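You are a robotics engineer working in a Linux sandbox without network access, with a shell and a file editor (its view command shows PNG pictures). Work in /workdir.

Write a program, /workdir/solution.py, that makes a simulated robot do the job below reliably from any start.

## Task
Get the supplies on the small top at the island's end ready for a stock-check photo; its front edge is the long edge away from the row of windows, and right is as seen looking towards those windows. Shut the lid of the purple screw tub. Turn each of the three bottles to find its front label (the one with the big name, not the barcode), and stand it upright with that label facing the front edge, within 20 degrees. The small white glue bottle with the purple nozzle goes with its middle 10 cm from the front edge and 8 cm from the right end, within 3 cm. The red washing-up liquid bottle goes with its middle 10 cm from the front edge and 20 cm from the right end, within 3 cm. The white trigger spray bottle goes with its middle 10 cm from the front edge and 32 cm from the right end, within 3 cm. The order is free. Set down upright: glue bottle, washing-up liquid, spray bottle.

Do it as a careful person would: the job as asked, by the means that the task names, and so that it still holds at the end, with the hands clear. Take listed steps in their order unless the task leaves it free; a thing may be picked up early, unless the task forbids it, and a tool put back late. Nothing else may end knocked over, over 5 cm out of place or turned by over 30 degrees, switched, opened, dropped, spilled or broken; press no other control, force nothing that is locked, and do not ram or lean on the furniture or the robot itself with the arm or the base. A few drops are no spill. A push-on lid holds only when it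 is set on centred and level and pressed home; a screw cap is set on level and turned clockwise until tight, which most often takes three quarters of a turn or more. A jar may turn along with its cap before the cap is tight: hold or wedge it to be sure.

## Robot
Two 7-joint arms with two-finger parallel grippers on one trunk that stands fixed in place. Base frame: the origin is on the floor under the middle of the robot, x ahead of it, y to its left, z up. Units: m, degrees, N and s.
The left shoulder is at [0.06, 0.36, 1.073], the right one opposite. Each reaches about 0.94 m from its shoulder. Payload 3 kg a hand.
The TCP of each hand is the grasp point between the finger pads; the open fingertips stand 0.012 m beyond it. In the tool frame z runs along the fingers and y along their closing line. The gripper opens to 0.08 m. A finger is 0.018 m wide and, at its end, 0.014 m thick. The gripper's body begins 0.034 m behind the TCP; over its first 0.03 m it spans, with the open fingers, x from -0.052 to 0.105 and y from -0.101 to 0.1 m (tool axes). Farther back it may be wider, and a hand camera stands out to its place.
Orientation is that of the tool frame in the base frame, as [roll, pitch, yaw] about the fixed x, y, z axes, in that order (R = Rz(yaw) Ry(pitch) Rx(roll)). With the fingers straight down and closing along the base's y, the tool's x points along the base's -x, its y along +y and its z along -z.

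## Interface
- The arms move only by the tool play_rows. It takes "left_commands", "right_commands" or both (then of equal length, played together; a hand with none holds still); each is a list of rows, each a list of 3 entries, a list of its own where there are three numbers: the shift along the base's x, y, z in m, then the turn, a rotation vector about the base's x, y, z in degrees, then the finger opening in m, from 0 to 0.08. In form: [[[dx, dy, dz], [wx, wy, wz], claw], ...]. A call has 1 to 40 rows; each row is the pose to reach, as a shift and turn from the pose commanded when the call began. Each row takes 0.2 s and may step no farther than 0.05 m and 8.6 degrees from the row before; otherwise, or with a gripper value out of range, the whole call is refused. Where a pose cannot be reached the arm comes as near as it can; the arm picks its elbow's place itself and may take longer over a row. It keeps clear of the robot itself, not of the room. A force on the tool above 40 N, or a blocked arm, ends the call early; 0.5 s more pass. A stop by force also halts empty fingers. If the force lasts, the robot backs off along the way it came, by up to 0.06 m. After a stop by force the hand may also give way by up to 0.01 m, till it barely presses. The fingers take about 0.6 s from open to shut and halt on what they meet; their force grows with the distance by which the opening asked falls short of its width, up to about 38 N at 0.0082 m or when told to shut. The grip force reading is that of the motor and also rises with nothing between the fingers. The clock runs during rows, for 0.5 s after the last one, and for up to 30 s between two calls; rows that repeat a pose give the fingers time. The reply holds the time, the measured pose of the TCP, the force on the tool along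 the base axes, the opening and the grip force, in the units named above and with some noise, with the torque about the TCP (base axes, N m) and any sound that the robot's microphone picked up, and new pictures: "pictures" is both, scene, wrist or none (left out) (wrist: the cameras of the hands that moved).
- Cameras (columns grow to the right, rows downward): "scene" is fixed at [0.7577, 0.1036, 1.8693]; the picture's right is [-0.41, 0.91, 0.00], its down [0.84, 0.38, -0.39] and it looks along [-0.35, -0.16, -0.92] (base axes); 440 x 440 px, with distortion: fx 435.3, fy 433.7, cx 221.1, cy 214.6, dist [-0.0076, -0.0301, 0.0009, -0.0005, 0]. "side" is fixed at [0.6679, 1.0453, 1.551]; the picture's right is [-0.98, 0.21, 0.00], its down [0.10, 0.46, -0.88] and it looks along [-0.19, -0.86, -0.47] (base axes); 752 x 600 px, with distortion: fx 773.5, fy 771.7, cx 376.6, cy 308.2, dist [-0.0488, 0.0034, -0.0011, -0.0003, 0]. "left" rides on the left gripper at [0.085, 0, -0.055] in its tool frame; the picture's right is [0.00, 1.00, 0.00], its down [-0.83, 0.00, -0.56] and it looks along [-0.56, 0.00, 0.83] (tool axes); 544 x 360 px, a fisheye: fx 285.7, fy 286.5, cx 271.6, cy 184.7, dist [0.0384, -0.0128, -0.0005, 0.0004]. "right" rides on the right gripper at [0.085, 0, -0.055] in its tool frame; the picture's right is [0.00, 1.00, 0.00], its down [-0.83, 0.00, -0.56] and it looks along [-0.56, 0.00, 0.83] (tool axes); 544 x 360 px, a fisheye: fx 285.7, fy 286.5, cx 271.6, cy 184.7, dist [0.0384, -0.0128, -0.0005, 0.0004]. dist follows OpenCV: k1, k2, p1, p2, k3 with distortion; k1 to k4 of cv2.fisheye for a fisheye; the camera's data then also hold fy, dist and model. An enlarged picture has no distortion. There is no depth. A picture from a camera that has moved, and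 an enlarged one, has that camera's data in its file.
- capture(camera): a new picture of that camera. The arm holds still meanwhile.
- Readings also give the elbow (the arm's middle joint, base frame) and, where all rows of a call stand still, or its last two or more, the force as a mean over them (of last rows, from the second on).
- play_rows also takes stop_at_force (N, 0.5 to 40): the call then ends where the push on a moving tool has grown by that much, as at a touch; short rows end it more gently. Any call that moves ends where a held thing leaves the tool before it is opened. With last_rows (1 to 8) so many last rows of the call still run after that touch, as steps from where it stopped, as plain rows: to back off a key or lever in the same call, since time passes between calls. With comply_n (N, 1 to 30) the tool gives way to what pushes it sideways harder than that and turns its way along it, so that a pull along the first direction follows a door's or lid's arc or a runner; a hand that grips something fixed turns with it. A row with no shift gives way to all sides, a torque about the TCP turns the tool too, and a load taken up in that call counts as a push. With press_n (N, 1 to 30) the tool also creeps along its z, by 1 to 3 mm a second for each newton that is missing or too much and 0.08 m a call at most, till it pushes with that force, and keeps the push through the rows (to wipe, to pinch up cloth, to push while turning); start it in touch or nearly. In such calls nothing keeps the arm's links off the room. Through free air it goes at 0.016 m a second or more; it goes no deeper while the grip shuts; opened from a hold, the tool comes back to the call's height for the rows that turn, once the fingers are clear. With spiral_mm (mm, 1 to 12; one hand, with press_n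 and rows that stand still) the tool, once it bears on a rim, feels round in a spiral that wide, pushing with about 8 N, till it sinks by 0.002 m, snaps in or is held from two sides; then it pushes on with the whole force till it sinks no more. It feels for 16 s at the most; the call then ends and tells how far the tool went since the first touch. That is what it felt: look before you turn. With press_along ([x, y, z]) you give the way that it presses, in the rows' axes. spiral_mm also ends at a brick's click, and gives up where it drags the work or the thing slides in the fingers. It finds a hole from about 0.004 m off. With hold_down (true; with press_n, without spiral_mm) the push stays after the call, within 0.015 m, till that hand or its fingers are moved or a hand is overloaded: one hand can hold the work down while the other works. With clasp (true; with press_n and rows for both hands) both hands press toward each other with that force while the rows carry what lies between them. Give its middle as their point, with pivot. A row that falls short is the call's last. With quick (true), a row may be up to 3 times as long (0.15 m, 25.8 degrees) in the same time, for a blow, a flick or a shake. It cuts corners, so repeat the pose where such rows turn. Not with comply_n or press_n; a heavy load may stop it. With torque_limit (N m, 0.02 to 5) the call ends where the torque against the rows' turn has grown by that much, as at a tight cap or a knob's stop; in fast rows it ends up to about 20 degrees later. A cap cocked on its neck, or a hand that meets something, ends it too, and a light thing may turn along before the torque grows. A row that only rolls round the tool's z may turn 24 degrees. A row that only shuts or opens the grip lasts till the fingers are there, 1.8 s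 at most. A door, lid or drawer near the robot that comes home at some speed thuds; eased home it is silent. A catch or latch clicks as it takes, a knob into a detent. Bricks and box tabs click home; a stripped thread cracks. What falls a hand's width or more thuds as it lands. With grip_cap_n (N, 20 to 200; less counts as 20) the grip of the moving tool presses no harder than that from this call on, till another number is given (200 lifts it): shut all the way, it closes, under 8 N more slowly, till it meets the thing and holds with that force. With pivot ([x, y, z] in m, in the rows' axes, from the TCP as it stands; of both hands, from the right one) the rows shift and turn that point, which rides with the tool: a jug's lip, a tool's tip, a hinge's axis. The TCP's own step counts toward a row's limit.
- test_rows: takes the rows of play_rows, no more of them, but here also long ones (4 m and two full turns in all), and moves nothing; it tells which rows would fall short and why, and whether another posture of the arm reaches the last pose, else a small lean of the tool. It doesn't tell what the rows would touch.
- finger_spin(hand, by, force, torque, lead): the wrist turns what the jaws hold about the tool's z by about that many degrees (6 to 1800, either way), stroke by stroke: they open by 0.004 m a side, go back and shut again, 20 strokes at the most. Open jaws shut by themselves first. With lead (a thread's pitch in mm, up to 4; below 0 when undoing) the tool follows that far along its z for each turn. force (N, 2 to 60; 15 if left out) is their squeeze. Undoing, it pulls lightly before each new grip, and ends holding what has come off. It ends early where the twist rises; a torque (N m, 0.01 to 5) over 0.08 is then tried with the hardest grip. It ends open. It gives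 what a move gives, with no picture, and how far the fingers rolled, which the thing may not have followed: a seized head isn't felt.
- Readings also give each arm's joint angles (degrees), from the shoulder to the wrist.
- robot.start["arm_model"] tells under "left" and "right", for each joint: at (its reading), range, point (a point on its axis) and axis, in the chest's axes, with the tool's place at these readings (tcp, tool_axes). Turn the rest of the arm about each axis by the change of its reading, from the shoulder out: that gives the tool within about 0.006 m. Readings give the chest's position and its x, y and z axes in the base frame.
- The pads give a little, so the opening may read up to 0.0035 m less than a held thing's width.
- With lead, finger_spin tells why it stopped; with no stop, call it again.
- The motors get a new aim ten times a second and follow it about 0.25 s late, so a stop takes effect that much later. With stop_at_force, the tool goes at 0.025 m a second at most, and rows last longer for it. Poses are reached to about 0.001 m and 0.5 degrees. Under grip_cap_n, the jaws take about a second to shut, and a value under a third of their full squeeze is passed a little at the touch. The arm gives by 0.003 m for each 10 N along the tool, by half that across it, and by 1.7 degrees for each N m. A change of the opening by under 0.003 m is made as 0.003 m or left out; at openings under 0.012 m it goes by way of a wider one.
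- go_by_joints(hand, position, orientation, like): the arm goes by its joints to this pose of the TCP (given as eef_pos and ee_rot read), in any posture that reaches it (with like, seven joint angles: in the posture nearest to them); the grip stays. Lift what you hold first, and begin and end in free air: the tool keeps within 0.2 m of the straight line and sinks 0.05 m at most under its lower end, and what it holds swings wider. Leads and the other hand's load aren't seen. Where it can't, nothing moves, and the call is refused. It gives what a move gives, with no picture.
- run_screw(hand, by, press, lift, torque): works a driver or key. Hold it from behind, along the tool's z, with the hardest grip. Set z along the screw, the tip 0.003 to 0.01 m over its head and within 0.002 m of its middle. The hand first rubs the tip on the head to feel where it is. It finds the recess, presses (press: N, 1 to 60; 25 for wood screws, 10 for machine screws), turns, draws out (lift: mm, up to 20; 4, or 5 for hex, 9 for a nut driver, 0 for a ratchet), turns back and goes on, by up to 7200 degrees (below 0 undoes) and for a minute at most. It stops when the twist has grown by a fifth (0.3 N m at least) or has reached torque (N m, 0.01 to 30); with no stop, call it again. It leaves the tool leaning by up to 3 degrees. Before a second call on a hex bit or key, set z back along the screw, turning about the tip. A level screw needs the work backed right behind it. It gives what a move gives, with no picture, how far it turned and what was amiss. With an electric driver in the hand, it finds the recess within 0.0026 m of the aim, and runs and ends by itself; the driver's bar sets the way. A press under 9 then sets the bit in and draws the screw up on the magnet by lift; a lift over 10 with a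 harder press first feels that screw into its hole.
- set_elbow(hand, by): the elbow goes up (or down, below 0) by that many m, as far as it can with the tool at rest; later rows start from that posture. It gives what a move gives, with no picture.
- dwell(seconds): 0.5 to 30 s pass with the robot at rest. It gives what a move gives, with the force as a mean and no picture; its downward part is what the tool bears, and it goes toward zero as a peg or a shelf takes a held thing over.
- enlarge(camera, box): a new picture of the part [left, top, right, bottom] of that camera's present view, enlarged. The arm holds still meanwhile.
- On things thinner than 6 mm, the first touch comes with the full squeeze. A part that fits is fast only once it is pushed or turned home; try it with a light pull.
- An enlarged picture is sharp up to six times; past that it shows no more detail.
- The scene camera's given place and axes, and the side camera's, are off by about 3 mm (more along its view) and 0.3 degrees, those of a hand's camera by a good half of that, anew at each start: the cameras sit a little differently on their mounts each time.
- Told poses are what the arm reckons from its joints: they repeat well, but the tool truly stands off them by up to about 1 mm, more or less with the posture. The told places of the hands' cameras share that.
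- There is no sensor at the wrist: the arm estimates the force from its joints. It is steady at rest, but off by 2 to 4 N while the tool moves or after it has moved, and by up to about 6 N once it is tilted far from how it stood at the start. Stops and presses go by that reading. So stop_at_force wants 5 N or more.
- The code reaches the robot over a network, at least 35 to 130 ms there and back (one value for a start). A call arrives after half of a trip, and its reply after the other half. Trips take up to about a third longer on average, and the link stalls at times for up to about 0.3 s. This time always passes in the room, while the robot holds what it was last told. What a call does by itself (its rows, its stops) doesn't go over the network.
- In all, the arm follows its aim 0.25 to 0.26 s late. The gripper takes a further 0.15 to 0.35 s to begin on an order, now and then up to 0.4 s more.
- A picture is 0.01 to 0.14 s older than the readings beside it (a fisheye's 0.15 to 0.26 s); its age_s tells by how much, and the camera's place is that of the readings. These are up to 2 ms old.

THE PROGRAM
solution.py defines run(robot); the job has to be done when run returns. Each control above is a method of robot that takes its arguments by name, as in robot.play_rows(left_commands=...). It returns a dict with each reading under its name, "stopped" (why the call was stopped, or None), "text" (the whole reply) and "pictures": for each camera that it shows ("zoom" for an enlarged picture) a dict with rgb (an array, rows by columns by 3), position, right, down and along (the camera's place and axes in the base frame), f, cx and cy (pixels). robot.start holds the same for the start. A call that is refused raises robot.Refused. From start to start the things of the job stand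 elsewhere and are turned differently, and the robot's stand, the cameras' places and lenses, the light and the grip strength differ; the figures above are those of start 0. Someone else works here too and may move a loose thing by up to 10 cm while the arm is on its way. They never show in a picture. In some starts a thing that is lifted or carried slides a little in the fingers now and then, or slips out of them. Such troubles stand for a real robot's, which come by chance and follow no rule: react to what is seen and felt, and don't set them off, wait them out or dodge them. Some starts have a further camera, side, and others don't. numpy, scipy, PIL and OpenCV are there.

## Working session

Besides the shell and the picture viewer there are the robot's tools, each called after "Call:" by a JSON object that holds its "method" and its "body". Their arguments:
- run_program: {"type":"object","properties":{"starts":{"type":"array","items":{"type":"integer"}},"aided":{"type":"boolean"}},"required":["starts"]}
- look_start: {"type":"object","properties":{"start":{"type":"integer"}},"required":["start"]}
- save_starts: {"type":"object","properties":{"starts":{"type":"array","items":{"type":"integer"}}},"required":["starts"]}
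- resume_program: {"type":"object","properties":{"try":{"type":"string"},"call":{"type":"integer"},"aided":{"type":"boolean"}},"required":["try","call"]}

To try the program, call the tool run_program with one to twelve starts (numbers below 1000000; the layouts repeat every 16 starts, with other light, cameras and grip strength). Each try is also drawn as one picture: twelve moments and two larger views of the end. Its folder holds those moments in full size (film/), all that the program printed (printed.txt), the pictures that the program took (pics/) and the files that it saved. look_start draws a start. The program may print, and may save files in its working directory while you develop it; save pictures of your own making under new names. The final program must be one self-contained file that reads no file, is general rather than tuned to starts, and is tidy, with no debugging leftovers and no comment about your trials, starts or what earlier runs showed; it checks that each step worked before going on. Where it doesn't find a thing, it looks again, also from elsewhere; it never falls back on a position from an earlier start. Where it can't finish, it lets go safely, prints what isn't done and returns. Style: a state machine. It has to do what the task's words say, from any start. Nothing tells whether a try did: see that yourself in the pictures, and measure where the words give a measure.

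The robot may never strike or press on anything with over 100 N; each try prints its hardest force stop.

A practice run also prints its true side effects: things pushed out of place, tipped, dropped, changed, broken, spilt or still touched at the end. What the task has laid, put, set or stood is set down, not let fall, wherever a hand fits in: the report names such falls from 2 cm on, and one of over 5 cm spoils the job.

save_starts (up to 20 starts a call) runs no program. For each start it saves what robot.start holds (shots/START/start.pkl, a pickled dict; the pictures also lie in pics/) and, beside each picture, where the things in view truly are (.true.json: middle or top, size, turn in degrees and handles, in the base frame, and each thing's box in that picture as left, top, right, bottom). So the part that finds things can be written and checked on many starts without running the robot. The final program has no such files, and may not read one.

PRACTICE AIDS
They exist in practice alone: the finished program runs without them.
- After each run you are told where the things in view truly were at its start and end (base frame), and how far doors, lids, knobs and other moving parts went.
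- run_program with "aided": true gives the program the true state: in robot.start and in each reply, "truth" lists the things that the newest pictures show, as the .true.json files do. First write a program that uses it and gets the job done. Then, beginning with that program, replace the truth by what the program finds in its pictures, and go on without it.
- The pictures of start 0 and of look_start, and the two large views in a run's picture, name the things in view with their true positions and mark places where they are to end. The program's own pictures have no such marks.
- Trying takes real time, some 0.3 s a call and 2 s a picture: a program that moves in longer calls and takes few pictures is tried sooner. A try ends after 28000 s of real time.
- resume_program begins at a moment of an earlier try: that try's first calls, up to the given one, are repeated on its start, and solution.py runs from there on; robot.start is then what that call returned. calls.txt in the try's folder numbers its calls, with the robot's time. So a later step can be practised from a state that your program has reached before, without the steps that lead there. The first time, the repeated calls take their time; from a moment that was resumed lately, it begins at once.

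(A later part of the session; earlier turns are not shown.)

```bash
cd /workdir && cat src/p5_plan.py
```

```text
# ---------------------------------------------------------------------------------- planning

LIFT, HOVER, TRAVEL_HEIGHT = 0.012, 0.075, 0.33
LEAST_GAP, AMPLE_GAP = 0.012, 0.035
CHECK_STEP = np.array([0.015, 0.015, 0.015, 8.0, 8.0])

# `poses` are the hand's: for a carry from the grip to the release, for the lid along its swing.
Plan = namedtuple("Plan", "merit name arm poses")


class Space:
    """Distances to the nearest obstacle, up to a little more than an ample gap."""
    CELL, FAR = 0.005, 0.05

    def __init__(self, obstacles):
        points = np.concatenate(obstacles)
        self.low = points.min(0) - self.FAR
        cells = np.rint((points - self.low) / self.CELL).astype(int)
        free = np.ones(cells.max(0) + int(self.FAR / self.CELL) + 1, bool)
        free[tuple(cells.T)] = False
        self.field = np.minimum(ndimage.distance_transform_edt(free) * self.CELL, self.FAR)

    def gap(self, points):
        """The least distance within each set of points."""
        cells = np.clip(np.rint((points - self.low) / self.CELL).astype(int), 0, np.array(self.field.shape) - 1)
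        return self.field[cells[..., 0], cells[..., 1], cells[..., 2]].min(-1)


class Planner:
    """Chooses hand, grip and way for a step, given where everything stands."""

    def __init__(self, arms, top, shapes, poses):
        self.arms, self.top, self.shapes, self.poses = arms, top, dict(shapes), dict(poses)
        self.spaces = {}

    def space(self, without):
        if without not in self.spaces:
            obstacles = [placed(self.shapes[name].points, pose) for name, pose in self.poses.items() if name != without]
            self.spaces[without] = Space(obstacles or [self.top.middle[None]])
        return self.spaces[without]

    def overhead(self, pose):
        """The pose at travelling height above a hover pose."""
        lowest = on_tool(HAND_BODY, pose)[:, 2].min() - pose[2]
        return raised(pose, max(0.0, self.top.height + TRAVEL_HEIGHT + max(0.0, -lowest) - pose[2]))

    def way_out(self, pose):
        hover = backed_off(pose, HOVER)
        return [pose, hover, self.overhead(hover)]

    def hand_gap(self, arm, waypoints, space):
        """The least gap that the hand keeps along the waypoints; below zero if out of reach."""
        poses = subdivide(waypoints, CHECK_STEP)
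        slack = arm.slack(poses).min()
        if slack < 0:
            return slack
        return min(space.gap(on_tool(OPEN_HAND, poses)).min(), LEAST_GAP + slack, AMPLE_GAP)

    @staticmethod
    def grip_height(shape, heading, tilt):
        """The shape's own grip height, raised as far as a tilted hand needs to clear its top."""
        for height in shape.grip_height + np.arange(0, 0.012, 0.001):
            x, _, z = ((shape.points - height * UP) @ tool_axes(np.array([0, 0, 0, heading, tilt]))).T
            if not np.any((z < -0.0295) & (np.abs(x) < 0.024)):
                break
        return height

    def grips(self, name):
        """Every (gap, arm, pose) with which a hand can come down on the bottle and take it."""
        shape, pose = SHAPES[name], self.poses[name]
        for turn, tilt in itertools.product(shape.grip_headings or np.arange(0, 360, 15.0), (0, 15, -15, 27, 38)):
            position = pose[:3] + UP * self.grip_height(shape, turn, tilt)
            for arm in self.arms:
                grip = np.array([*position, arm.headings(position, pose[3] + turn), tilt])
                gap = self.hand_gap(arm, self.way_out(grip), self.space(name))
                if gap >= LEAST_GAP:
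                    yield gap, arm, grip

    def routes(self, name, end):
        """Every (merit, gap, waypoints) by which the bottle itself gets to the end pose, low over
        the top: straight, or by way of a spot where it is turned."""
        start = self.poses[name]
        spots = [start[:3], end[:3], *self.top.spots(0.045, 0.05)]
        found = []
        for route in [[start, end]] + [[start, [*s, start[3]], [*s, end[3]], end] for s in spots]:
            route = np.array(route)
            gap = min(self.space(name).gap(placed(SHAPES[name].hull, subdivide(route, CHECK_STEP[:4]))).min(), AMPLE_GAP)
            if gap >= min(LEAST_GAP, self.space(name).gap(placed(SHAPES[name].hull, start))):
                cost = 0.02 * np.linalg.norm(np.diff(route[:, :3], axis=0), axis=1).sum() + 0.0005 * len(route)
                found.append((cost, gap, route))
        return sorted(found, key=lambda route: route[0] - route[1])

    def carries(self, name, ends):
        """Plans, best first, that carry the bottle to any of the end poses. The hand
        has room to let go and back off all along the way."""
        start, space = self.poses[name], self.space(name)
        options = []
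        for (gap, arm, grip), end in itertools.product(list(self.grips(name)), ends):
            release = grip + np.append(end - start, 0)
            gap = min(gap, self.hand_gap(arm, self.way_out(release), space))
            if gap >= LEAST_GAP:
                reach = np.linalg.norm(grip[:2] - arm.shoulder[:2])
                options.append((-0.0004 * abs(grip[4]) - 0.00002 * abs(end[3] - start[3]) - 0.01 * reach,
                                gap, arm, grip, end))
        plans, routes = [], {}
        for worth, end_gap, arm, grip, end in sorted(options, key=lambda option: -option[0] - option[1]):
            if len(plans) >= 4 and plans[3].merit > worth + end_gap - 0.008:
                break
            if tuple(end) not in routes:
                routes[tuple(end)] = self.routes(name, end)
            best = None
            for cost, gap, route in routes[tuple(end)]:
                if best and best.merit >= worth + min(gap, end_gap) - cost:
                    continue
                poses = grip + np.pad(route - start, ((0, 0), (0, 1)))
                hand_gap = min(self.hand_gap(arm, backed_off(poses, by), space) for by in spread(0, HOVER, 0.025))
                merit = worth + min(gap, end_gap, hand_gap) - cost
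                if hand_gap >= LEAST_GAP and (best is None or merit > best.merit):
                    best = Plan(merit, name, arm, poses)
            if best:
                plans = sorted(plans + [best], key=lambda plan: -plan.merit)
        return plans

    def to_goal(self, name, offsets):
        """Plans that bring the bottle to its goal, or that far beside it, turned either way round."""
        start, goal = self.poses[name], self.top.goal(name)
        turn = wrap(goal[3] - start[3])
        return self.carries(name, [np.array([*(goal[:3] + self.top.axes[:, :2] @ offset), start[3] + by])
                                   for offset in offsets for by in (turn, turn - np.copysign(360, turn))])

    def lid_swings(self):
        """Plans, best first, for the shut fingers to swing the lid over from behind."""
        tub = self.poses[TUB]
        swing = LID_HINGE + np.array([(-0.062, 0, 0.076), (0.0, 0, 0.080), (0.035, 0, 0.072), (0.060, 0, 0.050),
                                      (0.074, 0, 0.028), (0.078, 0, 0.012)])
        plans = []
        for arm, turn, tilt in itertools.product(self.arms, np.arange(0, 360, 30.0), (0, 12, -12, 24, -24)):
            heading = arm.headings(tub[:3], tub[3] + turn)
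            poses = np.array([[*point, heading, tilt] for point in placed(swing, tub)])
            waypoints = [*self.way_out(poses[0])[::-1], *poses[1:-1], *self.way_out(poses[-1])]
            gap = self.hand_gap(arm, waypoints, self.space(TUB))
            if gap >= LEAST_GAP:
                reach = np.linalg.norm(tub[:2] - arm.shoulder[:2])
                plans.append(Plan(gap - 0.0004 * abs(tilt) - 0.01 * reach - 0.002 * (turn % 180 != 0), TUB, arm, poses))
        return sorted(plans, key=lambda plan: -plan.merit)


    def plans(self, name):
        return self.lid_swings() if name == TUB else self.to_goal(name, [(0.0, 0.0)])

    def with_bottle_at(self, name, pose):
        """The planner for the same top with the bottle elsewhere, or gone if the pose is None."""
        poses = {**self.poses, name: pose}
        return Planner(self.arms, self.top, self.shapes, {k: p for k, p in poses.items() if p is not None})

    def free_poses(self, name):
        """Poses at which the bottle would stand well clear of the rest, the least bother first."""
        start = self.poses[name]
        spots = np.vstack([start[:3], self.top.goal(name)[:3], self.top.spots(0.05, 0.055)])
        poses = np.vstack([np.insert(spots, 3, start[3] + turn, axis=1) for turn in (0, 50, -50, 100, -100)])
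        poses = poses[self.space(name).gap(placed(SHAPES[name].hull, poses)) > 0.025]
        bother = np.linalg.norm((poses - start) * [1, 1, 1, 0.0015], axis=1)
        return poses[np.argsort(bother)][np.sort(bother) > 0.04]

    def detours(self, wanted):
        """Each (plan, name) that shifts or turns a bottle so that this wanted step becomes possible."""
        movable = [name for name in BOTTLES if name in self.poses and any(self.grips(name))]
        pairs = [(mover, name) for name, mover in itertools.product(wanted, movable)
                 if mover == name or self.with_bottle_at(mover, None).plans(name)]
        ends = {mover: self.free_poses(mover) for mover in movable}
        for k, (mover, name) in itertools.product(range(80), pairs):
            if k < len(ends[mover]):
                plans = self.carries(mover, [ends[mover][k]])
                if plans and self.with_bottle_at(mover, ends[mover][k]).plans(name):
                    yield plans[0], name
```

```bash
cd /workdir && cat src/p6_job.py; cat dev/wrap.py dev/build_aided.sh
```

```text
# ----------------------------------------------------------------------------- state machine

ORDER_BONUS = {TUB: 0.004, GLUE: 0.004, LIQUID: 0.0, SPRAY: -0.025}
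MOST_TRIES, MOST_STEPS = 7, 40
STRETCH = np.array([0.03, 0.03, 0.03, 50.0, 50.0])
PRESS_FORCES = (12, 22, 30, 37)


class Job:
    """Each state is a method that does one thing, checks it and returns the next state."""

    def __init__(self, robot):
        self.link = Link(robot)
        self.arms = [Arm(self.link, side) for side in SIDES]
        self.eyes = Eyes(self.link, self.arms)
        self.plan = None
        self.lid_clicked = False
        self.tries = Counter()

    def run(self):
        state = self.clear_view
        while state:
            try:
                state = state()
            except Trouble as trouble:
                print(f"{state.__name__}: {trouble}")
                self.tries["trouble"] += 1
                state = self.recover if self.tries["trouble"] < 20 else None

    def viewpoint(self, arm, place, target):
        """The hand's pose that puts its camera at that place, looking at the target."""
        sight = unit(target - place)
        pose = np.array([0, 0, 0, arm.headings(place, bearing(sight)), np.degrees(np.arccos(-sight[2])) - CAMERA_LEAN])
        pose[:3] = place - tool_axes(pose) @ CAMERA_PLACE
        return pose

    def park(self, arm):
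        middle = self.eyes.middle()
        fixed = [np.array(p["position"]) for name, p in self.link.robot.start["pictures"].items() if name not in SIDES]
        sights = np.concatenate([np.linspace(middle, place, 30) for place in fixed])
        best = []
        for swing, reach, height in itertools.product((75, 60, 90, 105), (0.42, 0.34), (0.25, 0.18)):
            place = arm.shoulder + reach * level(bearing(middle - arm.shoulder) + swing * arm.sense) + height * UP
            pose = self.viewpoint(arm, place, middle + 0.14 * UP)
            body = on_tool(np.array([[0, 0, -0.06], [0, 0, -0.22]]), pose)
            body = np.vstack([body, (body[1] + arm.shoulder + 0.33 * UP) / 2])
            gap = np.linalg.norm(body[:, None] - sights, axis=-1).min()
            if arm.slack(pose) > 0:
                best.append((min(gap, 0.22) - 0.0005 * abs(swing - 72) + 0.05 * (reach + height), pose))
        arm.go([max(best, key=lambda b: b[0])[1]])

    def clear_view(self):
        for arm in self.arms:
            pose = arm.pose()
            arm.go([raised(pose, max(0.0, 1.22 - pose[2]))])
            self.park(arm)
        return self.survey

    def survey(self):
        self.eyes.survey(self)
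        return self.choose

    def undone(self):
        top, poses = self.eyes.top, self.eyes.poses
        names = [] if self.lid_clicked else [TUB]
        for name in BOTTLES:
            miss = poses[name] - top.goal(name)
            if np.linalg.norm(miss[:2]) > PLACE_TOLERANCE or abs(wrap(miss[3])) > FACING_TOLERANCE:
                names.append(name)
        return names

    def choose(self):
        undone = [name for name in self.undone() if self.tries[name] < MOST_TRIES]
        if not undone:
            return self.finish
        planner = Planner(self.arms, self.eyes.top, self.eyes.poses, self.eyes.lid_angle)
        plans = [plan for name in undone for plan in (planner.lid_swings() if name == TUB else planner.to_goal(name))[:4]]
        for plan in sorted(plans, key=lambda plan: -plan.merit - ORDER_BONUS[plan.name]):
            way_in, way_out = planner.way_out(plan.poses[0])[::-1], planner.way_out(plan.poses[-1])
            if plan.arm.can_follow([*way_in, *raised(plan.poses, LIFT), *way_out]):
                self.plan, self.planner = plan, planner
                self.tries[plan.name] += 1
                return self.approach
        return self.finish

    def approach(self):
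        name, arm, poses = self.plan[1:]
        arm.claw = SHUT if name == TUB else OPEN
        arm.go(self.planner.way_out(poses[0])[:0:-1])
        before = self.eyes.poses[name]
        if not self.eyes.confirm(arm, name):
            return self.withdraw
        change = self.eyes.poses[name] - before
        if name == TUB:
            poses[:, :3] += change[:3]
            return self.swing_lid
        poses[0, :4] += change
        return self.grip

    def grip(self):
        name, arm, poses = self.plan[1:]
        if np.linalg.norm(arm.pose()[:3] - poses[0, :3]) > 0.06:
            arm.go([backed_off(poses[0], 0.05)])
        arm.go([poses[0]], CAREFUL_STEP, stop_at_force=9)
        gap = arm.set_claw(SHUT)
        if abs(gap - SHAPES[name].grip_width) > 0.007:
            raise Trouble(f"the fingers closed to {gap:.3f} m on the {name}")
        self.eyes.note_grip(arm, name)
        return self.carry

    def carry(self):
        name, arm, poses = self.plan[1:]
        stretches = subdivide(poses, STRETCH)
        for k, pose in enumerate(stretches):
            reply = arm.follow([raised(pose, LIFT)], CARRY_STEP if k else CAREFUL_STEP)
            slide, lean = self.eyes.in_hand(arm, name)
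            if reply["stopped"] or slide > 0.004 or np.linalg.norm(lean) > 0.012:
                print(f"the {name} slid {slide:.3f} {np.round(lean,3)} at {k}/{len(stretches)}")
                self.plan = self.plan._replace(poses=stretches[k:])
                return self.regrip
        return self.set_down

    def stand_bottle(self):
        name, arm, poses = self.plan[1:]
        for attempt in range(4):
            slide, lean = self.eyes.in_hand(arm, name)
            if np.linalg.norm(lean) < 0.008:
                break
            arm.follow([arm.pose() + [*lean, 0, 0, 0]], CAREFUL_STEP)
        pose = arm.pose()
        arm.follow([raised(pose, poses[0, 2] + slide - 0.002 - pose[2])], (0.003, 3.0), stop_at_force=12)
        self.eyes.in_hand(arm, name)
        arm.set_claw(OPEN)

    def regrip(self):
        name, arm, poses = self.plan[1:]
        self.stand_bottle()
        self.tries["regrip"] += 1
        if self.tries["regrip"] > 12:
            return self.withdraw
        place = self.eyes.released(arm, name)
        self.plan = self.plan._replace(poses=np.array([[*place[:2], *poses[0, 2:]], *poses]))
        return self.grip

    def set_down(self):
        self.stand_bottle()
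        return self.withdraw

    def swing_lid(self):
        arm, poses = self.plan[2:]
        arm.go([poses[0]], CAREFUL_STEP, stop_at_force=9)
        reply = arm.follow(raised(poses[1:], 0.004), CAREFUL_STEP)
        self.lid_clicked = "click" in str(reply.get("heard"))
        return self.press_lid

    def press_lid(self):
        arm, poses = self.plan[2:]
        for force in PRESS_FORCES:
            reply = arm.follow([raised(poses[-1], -0.011)], (0.0005, 3.0), stop_at_force=force)
            if "click" in str(reply.get("heard")):
                self.lid_clicked = True
            if self.lid_clicked:
                break
            arm.go([raised(poses[-1], 0.006)], CAREFUL_STEP)
        return self.withdraw

    def withdraw(self):
        arm = self.plan.arm
        arm.go(self.planner.way_out(arm.pose())[1:2], CARRY_STEP)
        self.eyes.cap(arm.side, 'left behind ' + self.plan.name)
        arm.go([self.planner.overhead(arm.pose())])
        self.park(arm)
        return self.survey

    def recover(self):
        self.plan.arm.set_claw(OPEN)
        return self.withdraw

    def finish(self):
        print("not done:", self.undone())


def run(robot):
    Job(robot).run()

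# ---- dev wrapper
import sys as _sys, pickle as _pickle, time as _time
DEV={'T':{},'shots':[]}
_log=open('log.txt','w')
def dlog(*a): print(*a,file=_log); _log.flush()
def _truth(r):
    for t in r.get('truth') or []:
        o=DEV['T'].get(t['name']); DEV['T'][t['name']]=t
        if o and 'centre' in t and (np.linalg.norm(np.subtract(o['centre'],t['centre']))>0.0015 or abs(o.get('yaw',0)-t.get('yaw',0))>1 or o.get('tilt')!=t.get('tilt') or abs(o.get('now',0)-t.get('now',0))>0.5):
            if 'trigger' in t['name'] and abs(o['now']-t['now'])<0.5: continue
            dlog('        TRUTH',t['name'],t['centre'],'yaw',t.get('yaw'),'tilt',t.get('tilt'),t.get('now',''))
_call=Link.call
def _logged(self,control,**a):
    r=_call(self,control,**a); DEV['calls']=DEV.get('calls',0)+1
    f=_sys._getframe(1); st=''
    while f:
        if f.f_code.co_qualname.startswith('Job.') and f.f_code.co_name!='run': st=f.f_code.co_name
        f=f.f_back
    h='left' if 'left_commands' in a or a.get('hand')=='left' else 'right'
    if control in('play_rows','dwell','go_by_joints'):
        dlog(f"{DEV['calls']:3d} {r['time_s']:6.1f} {st:10s} {h[0]} n{len(a.get(h+'_commands',[]))}",r[h+'_eef_pos'],[round(x) for x in r[h+'_ee_rot']],'F',r[h+'_contact_force'],'op',r[h+'_opening'],r[h+'_finger_force'],'q',[round(x) for x in r[h+'_joint angles']],r.get('heard') or '',r['stopped'] or '')
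    elif control=='test_rows' and 'short' in r['text']: dlog(DEV['calls'],st,r['text'][:200])
    _truth(r); return r
Link.call=_logged
_run=run
def run(robot):
    _truth(robot.start); t0=_time.time()
    try: _run(robot)
    finally:
        _pickle.dump(DEV['shots'],open('shots.pkl','wb')); dlog('real',_time.time()-t0,'cpu',_time.process_time())
cd /workdir; (cat src/p1_base.py src/p2_shapes.py src/p4_arm.py src/p5_plan.py; sed -n '/^class Cam/,/^def toolR/p' dev/lib.py | sed '$d'; grep -v lib_cam dev/eyes_truth.py; cat src/p6_job.py dev/wrap.py) > solution.py
```

```bash
cd /workdir; cat dev/plantest.py dev/data.py dev/t_find2.py dev/eyes_truth.py; ls runs runs/* | head -60
```

```text
from data import *
import time,json
g=load('p1_base.py','p2_shapes.py','p4_arm.py','p5_plan.py'); globals().update({k:v for k,v in g.items() if not k.startswith('__')})
from tab import things
BON={TUB: 0.004, GLUE: 0.004, LIQUID: 0.0, SPRAY: -0.025}
def layout(s):
    st=pickle.load(open(f'/workdir/shots/{s%16}/start.pkl','rb')); T={}
    for f in glob.glob(f'/workdir/shots/{s%16}/**/*.true.json',recursive=True):
        J=json.load(open(f)); J=J if isinstance(J,list) else J.get('things',J); T.update({t['name']:t for t in J})
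    top=ttop(g,T); P=tposes(T); rng=np.random.default_rng(s)
    if s>=16:
        def free(n,p):
            o=np.concatenate([placed(SHAPES[k].hull,q) for k,q in P.items() if k!=n]); return top.inset(p[:3])>0.035 and Space([o]).gap(placed(SHAPES[n].hull,p))>0.025
        for n in (rng.permutation(BOTTLES) if s>=100 else rng.choice([*BOTTLES,TUB],1)):
            for _ in range(200):
                p=P[n].copy()
                if s>=100: p=np.array([*top.to_base(rng.uniform(-.5,.5,2)*TOP_SIZE),rng.uniform(-180,180)])
                else: p[:3]+=level(rng.uniform(0,360))*rng.uniform(.04,.1)
                if free(n,p): P[n]=p; break
    return st,top,P
def job(s):
    st,top,P=layout(s); arms=[Arm(FakeLink(st),h) for h in SIDES]; sh=dict(SHAPES); line=''; t0=time.time(); first=None
    for step in range(12):
        todo=[n for n in BOTTLES if np.linalg.norm(P[n][:2]-top.goal(n)[:2])>0.02 or abs(wrap(P[n][3]-top.yaw))>5]+([TUB] if sh[TUB] is not SHUT_TUB else [])
        if not todo: break
        pl=Planner(arms,top,sh,P); plans=[p for n in todo for p in pl.plans(n)[:1]]; mark=''
        if not plans:
            plans=[p for n in todo if n!=TUB for p in pl.to_goal(n,lattice([-.013,0,.013],[-.013,0,.013]))[:1]]; mark='~'
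        if plans: p=max(plans,key=lambda p:p.merit+BON[p.name]+(p.name==first)); first=None
        else:
            p,first=next(pl.detours(todo),(None,None)); mark='*'
            if p is None: line+=' STUCK '+str([n[:4] for n in todo]); break
        line+=f' {mark}{p.name[:4]}({p.arm.side[0]},{p.poses[0,4]:.0f},{p.merit*1000:.0f})'
        if p.name==TUB: sh[TUB]=SHUT_TUB
        else: P[p.name]=P[p.name]+(p.poses[-1]-p.poses[0])[:4]
    else: line+=' LOOP'
    if s<16 or any(c in line for c in('*','~','STUCK')): print(s,line,f'{time.time()-t0:.0f}s',flush=True)
if __name__=='__main__':
    from multiprocessing import Pool
    for _ in Pool(2).imap(job,range(int(sys.argv[1]),int(sys.argv[2]))): pass
import pickle,glob,sys,numpy as np
sys.path.insert(0,'/workdir/dev')
def load(*parts):
    g={}
    exec(''.join(open('/workdir/src/'+p).read() for p in parts),g); return g
RUNS=sorted(glob.glob('/workdir/runs/00[678]*/shots.pkl'))
def shots(r): return pickle.load(open(r,'rb'))
def tposes(T): return {n:np.array([*T[n]['centre'][:2],T[n]['foot_top_z'][0],T[n]['yaw']]) for n in ("glue bottle","washing-up liquid","spray bottle","screw tub") if n in T}
def ttop(g,T): t=T['island return top']; return g['Top'](t['top'],t['yaw'])
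class FakeLink:
    def __init__(s,readings): s.readings=readings
def mkview(g,s):
    link=FakeLink(s['readings']); balls=np.vstack([g['Arm'](link,h).balls() for h in('left','right')])
    wrist=s['cam'].split('_')[0] in('left','right')
    return g['View'](s['pic'],1.0 if wrist else 0.4,balls)
PARTS=('p1_base.py','p2_shapes.py','p3_view.py','p3b_top.py','p3c_hold.py','p4_arm.py')
from data import *
import time
g=load(*PARTS); globals().update({k:v for k,v in g.items() if not k.startswith('__')})
def job(r):
    S=shots(r); out=[]
    base=[s for s in S if s['n']==1 and s['tag']=='survey' and s['cam'] in('left','right','scene')]
    for mode,ss in (('park',base),('front',base+[s for s in S if s['tag']=='front'][:1])):
        T=ss[-1]['truth']; top=ttop(g,T); P=tposes(T); V=[mkview(g,s).frame(top) for s in ss]; sh=dict(SHAPES); E={}
        for rnd in (0,1):
          for name in (LIQUID,SPRAY,TUB,GLUE):
            se=Search(V,[(sh[k],p) for k,p in E.items() if k!=name]); E[name],sc,lead=se.find(sh[name],top.spots(0.008,0.02))
            A=se.areas(sh[name],about_z(E[name][None,3]),E[name][None,:3],slice(None))[...,0]; d=E[name]-P[name]
            if rnd: out.append((mode,name,np.hypot(*d[:2])*1000,abs(wrap(d[3])),lead*1e4,A[:,1].sum()/A[:,2].sum(),np.sort(A[:,1])[-2]*1e4,*(d[:3]@about_z(P[name][3]))[:2]*1000,wrap(d[3])))
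    for s in S:
        if not s['tag'].startswith(('hover','grip')): continue
        name=s['tag'].split(' ',1)[1]; T=s['truth']; P=tposes(T); sh=dict(SHAPES)
        if T[name]['tilt']>2 or P[name][2]<.8: continue
        if T['screw tub lid']['now']<5: sh[TUB]=SHUT_TUB
        if s['tag'].startswith('hover'): hov=P[name]
        elif np.linalg.norm(hov-P[name])>0.01+3: continue
        other='left' if s['cam']=='right' else 'right'
        ss=[s]+[x for x in S if x['n']==s['n'] and x['tag']=='survey' and x['cam'] in(other+'_zoom','scene_zoom')]
        if np.linalg.norm(tposes(ss[-1]['truth'])[name][:2]-P[name][:2])>0.004: continue
        V=[mkview(g,x).frame(top) for x in ss]; V[0].trust=float(sys.argv[1])
        se=Search(V,[(sh[k],p) for k,p in P.items() if k!=name]); e,_=se.refine(sh[name],P[name]+np.random.randn(4)*[.003,.003,0,5]); d=e-P[name]
        A=se.areas(sh[name],about_z(e[None,3]),e[None,:3],slice(None))[...,0]
        out.append((s['tag'][:4],name,np.hypot(*d[:2])*1000,abs(wrap(d[3])),0,A[:,1].sum()/A[:,2].sum(),np.sort(A[:,1])[-2]*1e4,*(d[:3]@about_z(P[name][3]))[:2]*1000,wrap(d[3])))
    return out
if __name__=='__main__':
    from multiprocessing import Pool
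    R=sum(Pool(2).map(job,RUNS[2:]),[])
    for mode in('park','front','hove','grip'):
      for name in SHAPES:
        A=np.array([r[2:] for r in R if r[:2]==(mode,name)])
        if len(A): print(mode,name[:5],len(A),'pos',np.percentile(A[:,0],[50,90,100]).round(1),'yaw',np.percentile(A[:,1],[50,90,100]).round(1),'lead',np.percentile(A[:,2],[0,10,50]).round(1),'q',np.percentile(A[:,3],[0,10,50]).round(2),'2nd',np.percentile(A[:,4],[0,10]).round(1),'bias',A[:,5:].mean(0).round(1))
import pickle
from lib_cam import Cam
class Eyes:
    def __init__(s,link,arms):
        s.link,s.arms=link,arms; s.shots=[]; s.n=0; s.read()
    def read(s):
        T=DEV['T']; t=T['island return top']; s.top=Top(t['top'],t['yaw'])
        s.poses={n:np.array([*T[n]['centre'][:2],0.87,T[n]['yaw']]) for n in SHAPES}; s.lid_angle=T['screw tub lid']['now']
    def middle(s): return s.top.middle
    def keep(s,tag,cam,p):
        s.shots.append(dict(tag=tag,cam=cam,pic=p,truth=dict(DEV['T']),n=s.n,readings={k:v for k,v in s.link.readings.items() if k not in('pictures','truth','text')}))
        DEV['shots']=s.shots
    def cap(s,cam,tag):
        p=s.link.call('capture',camera=cam)['pictures'][cam]; s.keep(tag,cam,p); return p
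    def zoom(s,cam,p,tag):
        c=Cam(p); H,W=p['rgb'].shape[:2]
        uv=c.project(s.top.to_base(lattice([-.32,.32],[-.17,.17])).repeat(2,0)+np.tile([[0,0,0],[0,0,.24]],(4,1)))
        m=(uv.min(0)+uv.max(0))/2; r=min((uv.max(0)-uv.min(0)).max()/2,H/2); m=np.clip(m,r,[W-r,H-r])
        z=s.link.call('enlarge',camera=cam,box=[int(x) for x in [*(m-r),*(m+r)]])['pictures']['zoom']; s.keep(tag,cam+'_zoom',z)
    def survey(s,job):
        s.n+=1
        for cam in s.link.robot.start['pictures']:
            if s.n>1 and cam=='side': continue
            if s.n==1: p=s.cap(cam,'survey')
            else:
                p=dict(s.link.robot.start['pictures'][cam])
                if cam in SIDES:
                    arm=s.arms[SIDES.index(cam)]; A=arm.axes(); p.update(position=arm.read('eef_pos')+A@CAMERA_PLACE,right=A[:,1],down=A@[-.829,0,-.559],along=A@[-.559,0,.829])
            s.zoom(cam,p,'survey')
        if s.n==1 or not (s.read() or job.undone()):
            for off in ([0,45] if s.n==1 else [0]):
                best=[]
                for arm in s.arms:
                    for da in [0,15,-15,30,-30]:
                        d=0.30 if off==0 else 0.15
                        q=job.viewpoint(arm,s.top.middle+d*level(s.top.yaw-90+off+da)+0.5*UP,s.top.middle+0.16*UP+0.04*level(s.top.yaw+90))
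                        if arm.slack(q)>0.01: best.append((abs(da)+10*abs(np.linalg.norm(q[:2]-arm.shoulder[:2])-0.4),arm,q))
                if best:
                    _,arm,q=min(best,key=lambda b:b[0]); arm.go([q]); s.cap(arm.side,'front'); job.park(arm)
        s.read()
    def confirm(s,arm,name):
        s.cap(arm.side,'hover '+name); old=s.poses; s.read()
        return all(np.linalg.norm(old[n][:2]-s.poses[n][:2])<0.01 for n in old)
    def note_grip(s,arm,name):
        s.cap(arm.side,'grip '+name); s.z0=arm.pose()[2]; s.c0=np.array(DEV['T'][name]['centre'])-arm.pose()[:3]; s.h0=arm.pose()[3]; s.y0=DEV['T'][name]['yaw']
    def in_hand(s,arm,name):
        s.cap(arm.side,'held '+name); t=DEV['T'][name]; p=arm.pose(); d=np.array(t['centre'])-p[:3]-about_z(p[3]-s.h0)@s.c0
        lean=d[:2]*(s.z0-0.87)/-s.c0[2]
        dlog('        INHAND',name,'slide %.4f'%-d[2],'lean',np.round(lean,3),'tilt',t['tilt'],'twist %.0f'%wrap(t['yaw']-s.y0-p[3]+s.h0))
        if -d[2]>0.004 or np.random.rand()<0.06:
            s.cap(SIDES[1-SIDES.index(arm.side)],'heldfar '+name); s.cap('scene','heldfar '+name)
        return -d[2],lean
    def released(s,arm,name):
        s.cap(arm.side,'released '+name); s.read(); return s.poses[name]
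runs:
003_start0
004_start1
004_start12
004_start13
004_start14
004_start15
004_start3
004_start4
004_start7
005_start4
006_start0
006_start15
007_start11
007_start15
007_start2
007_start24
008_start1
008_start10
008_start12
008_start13
008_start14
008_start16
008_start20
008_start3
008_start5
008_start6
008_start7
008_start9

runs/003_start0:
calls.txt
film
film.png
pics
pics.pkl
printed.txt
solution.py

runs/004_start1:
calls.txt
film
film.png
pics
pics.pkl
printed.txt
solution.py

runs/004_start12:
film
film.png
pics
printed.txt
solution.py

runs/004_start13:
calls.txt
film
film.png
pics
```

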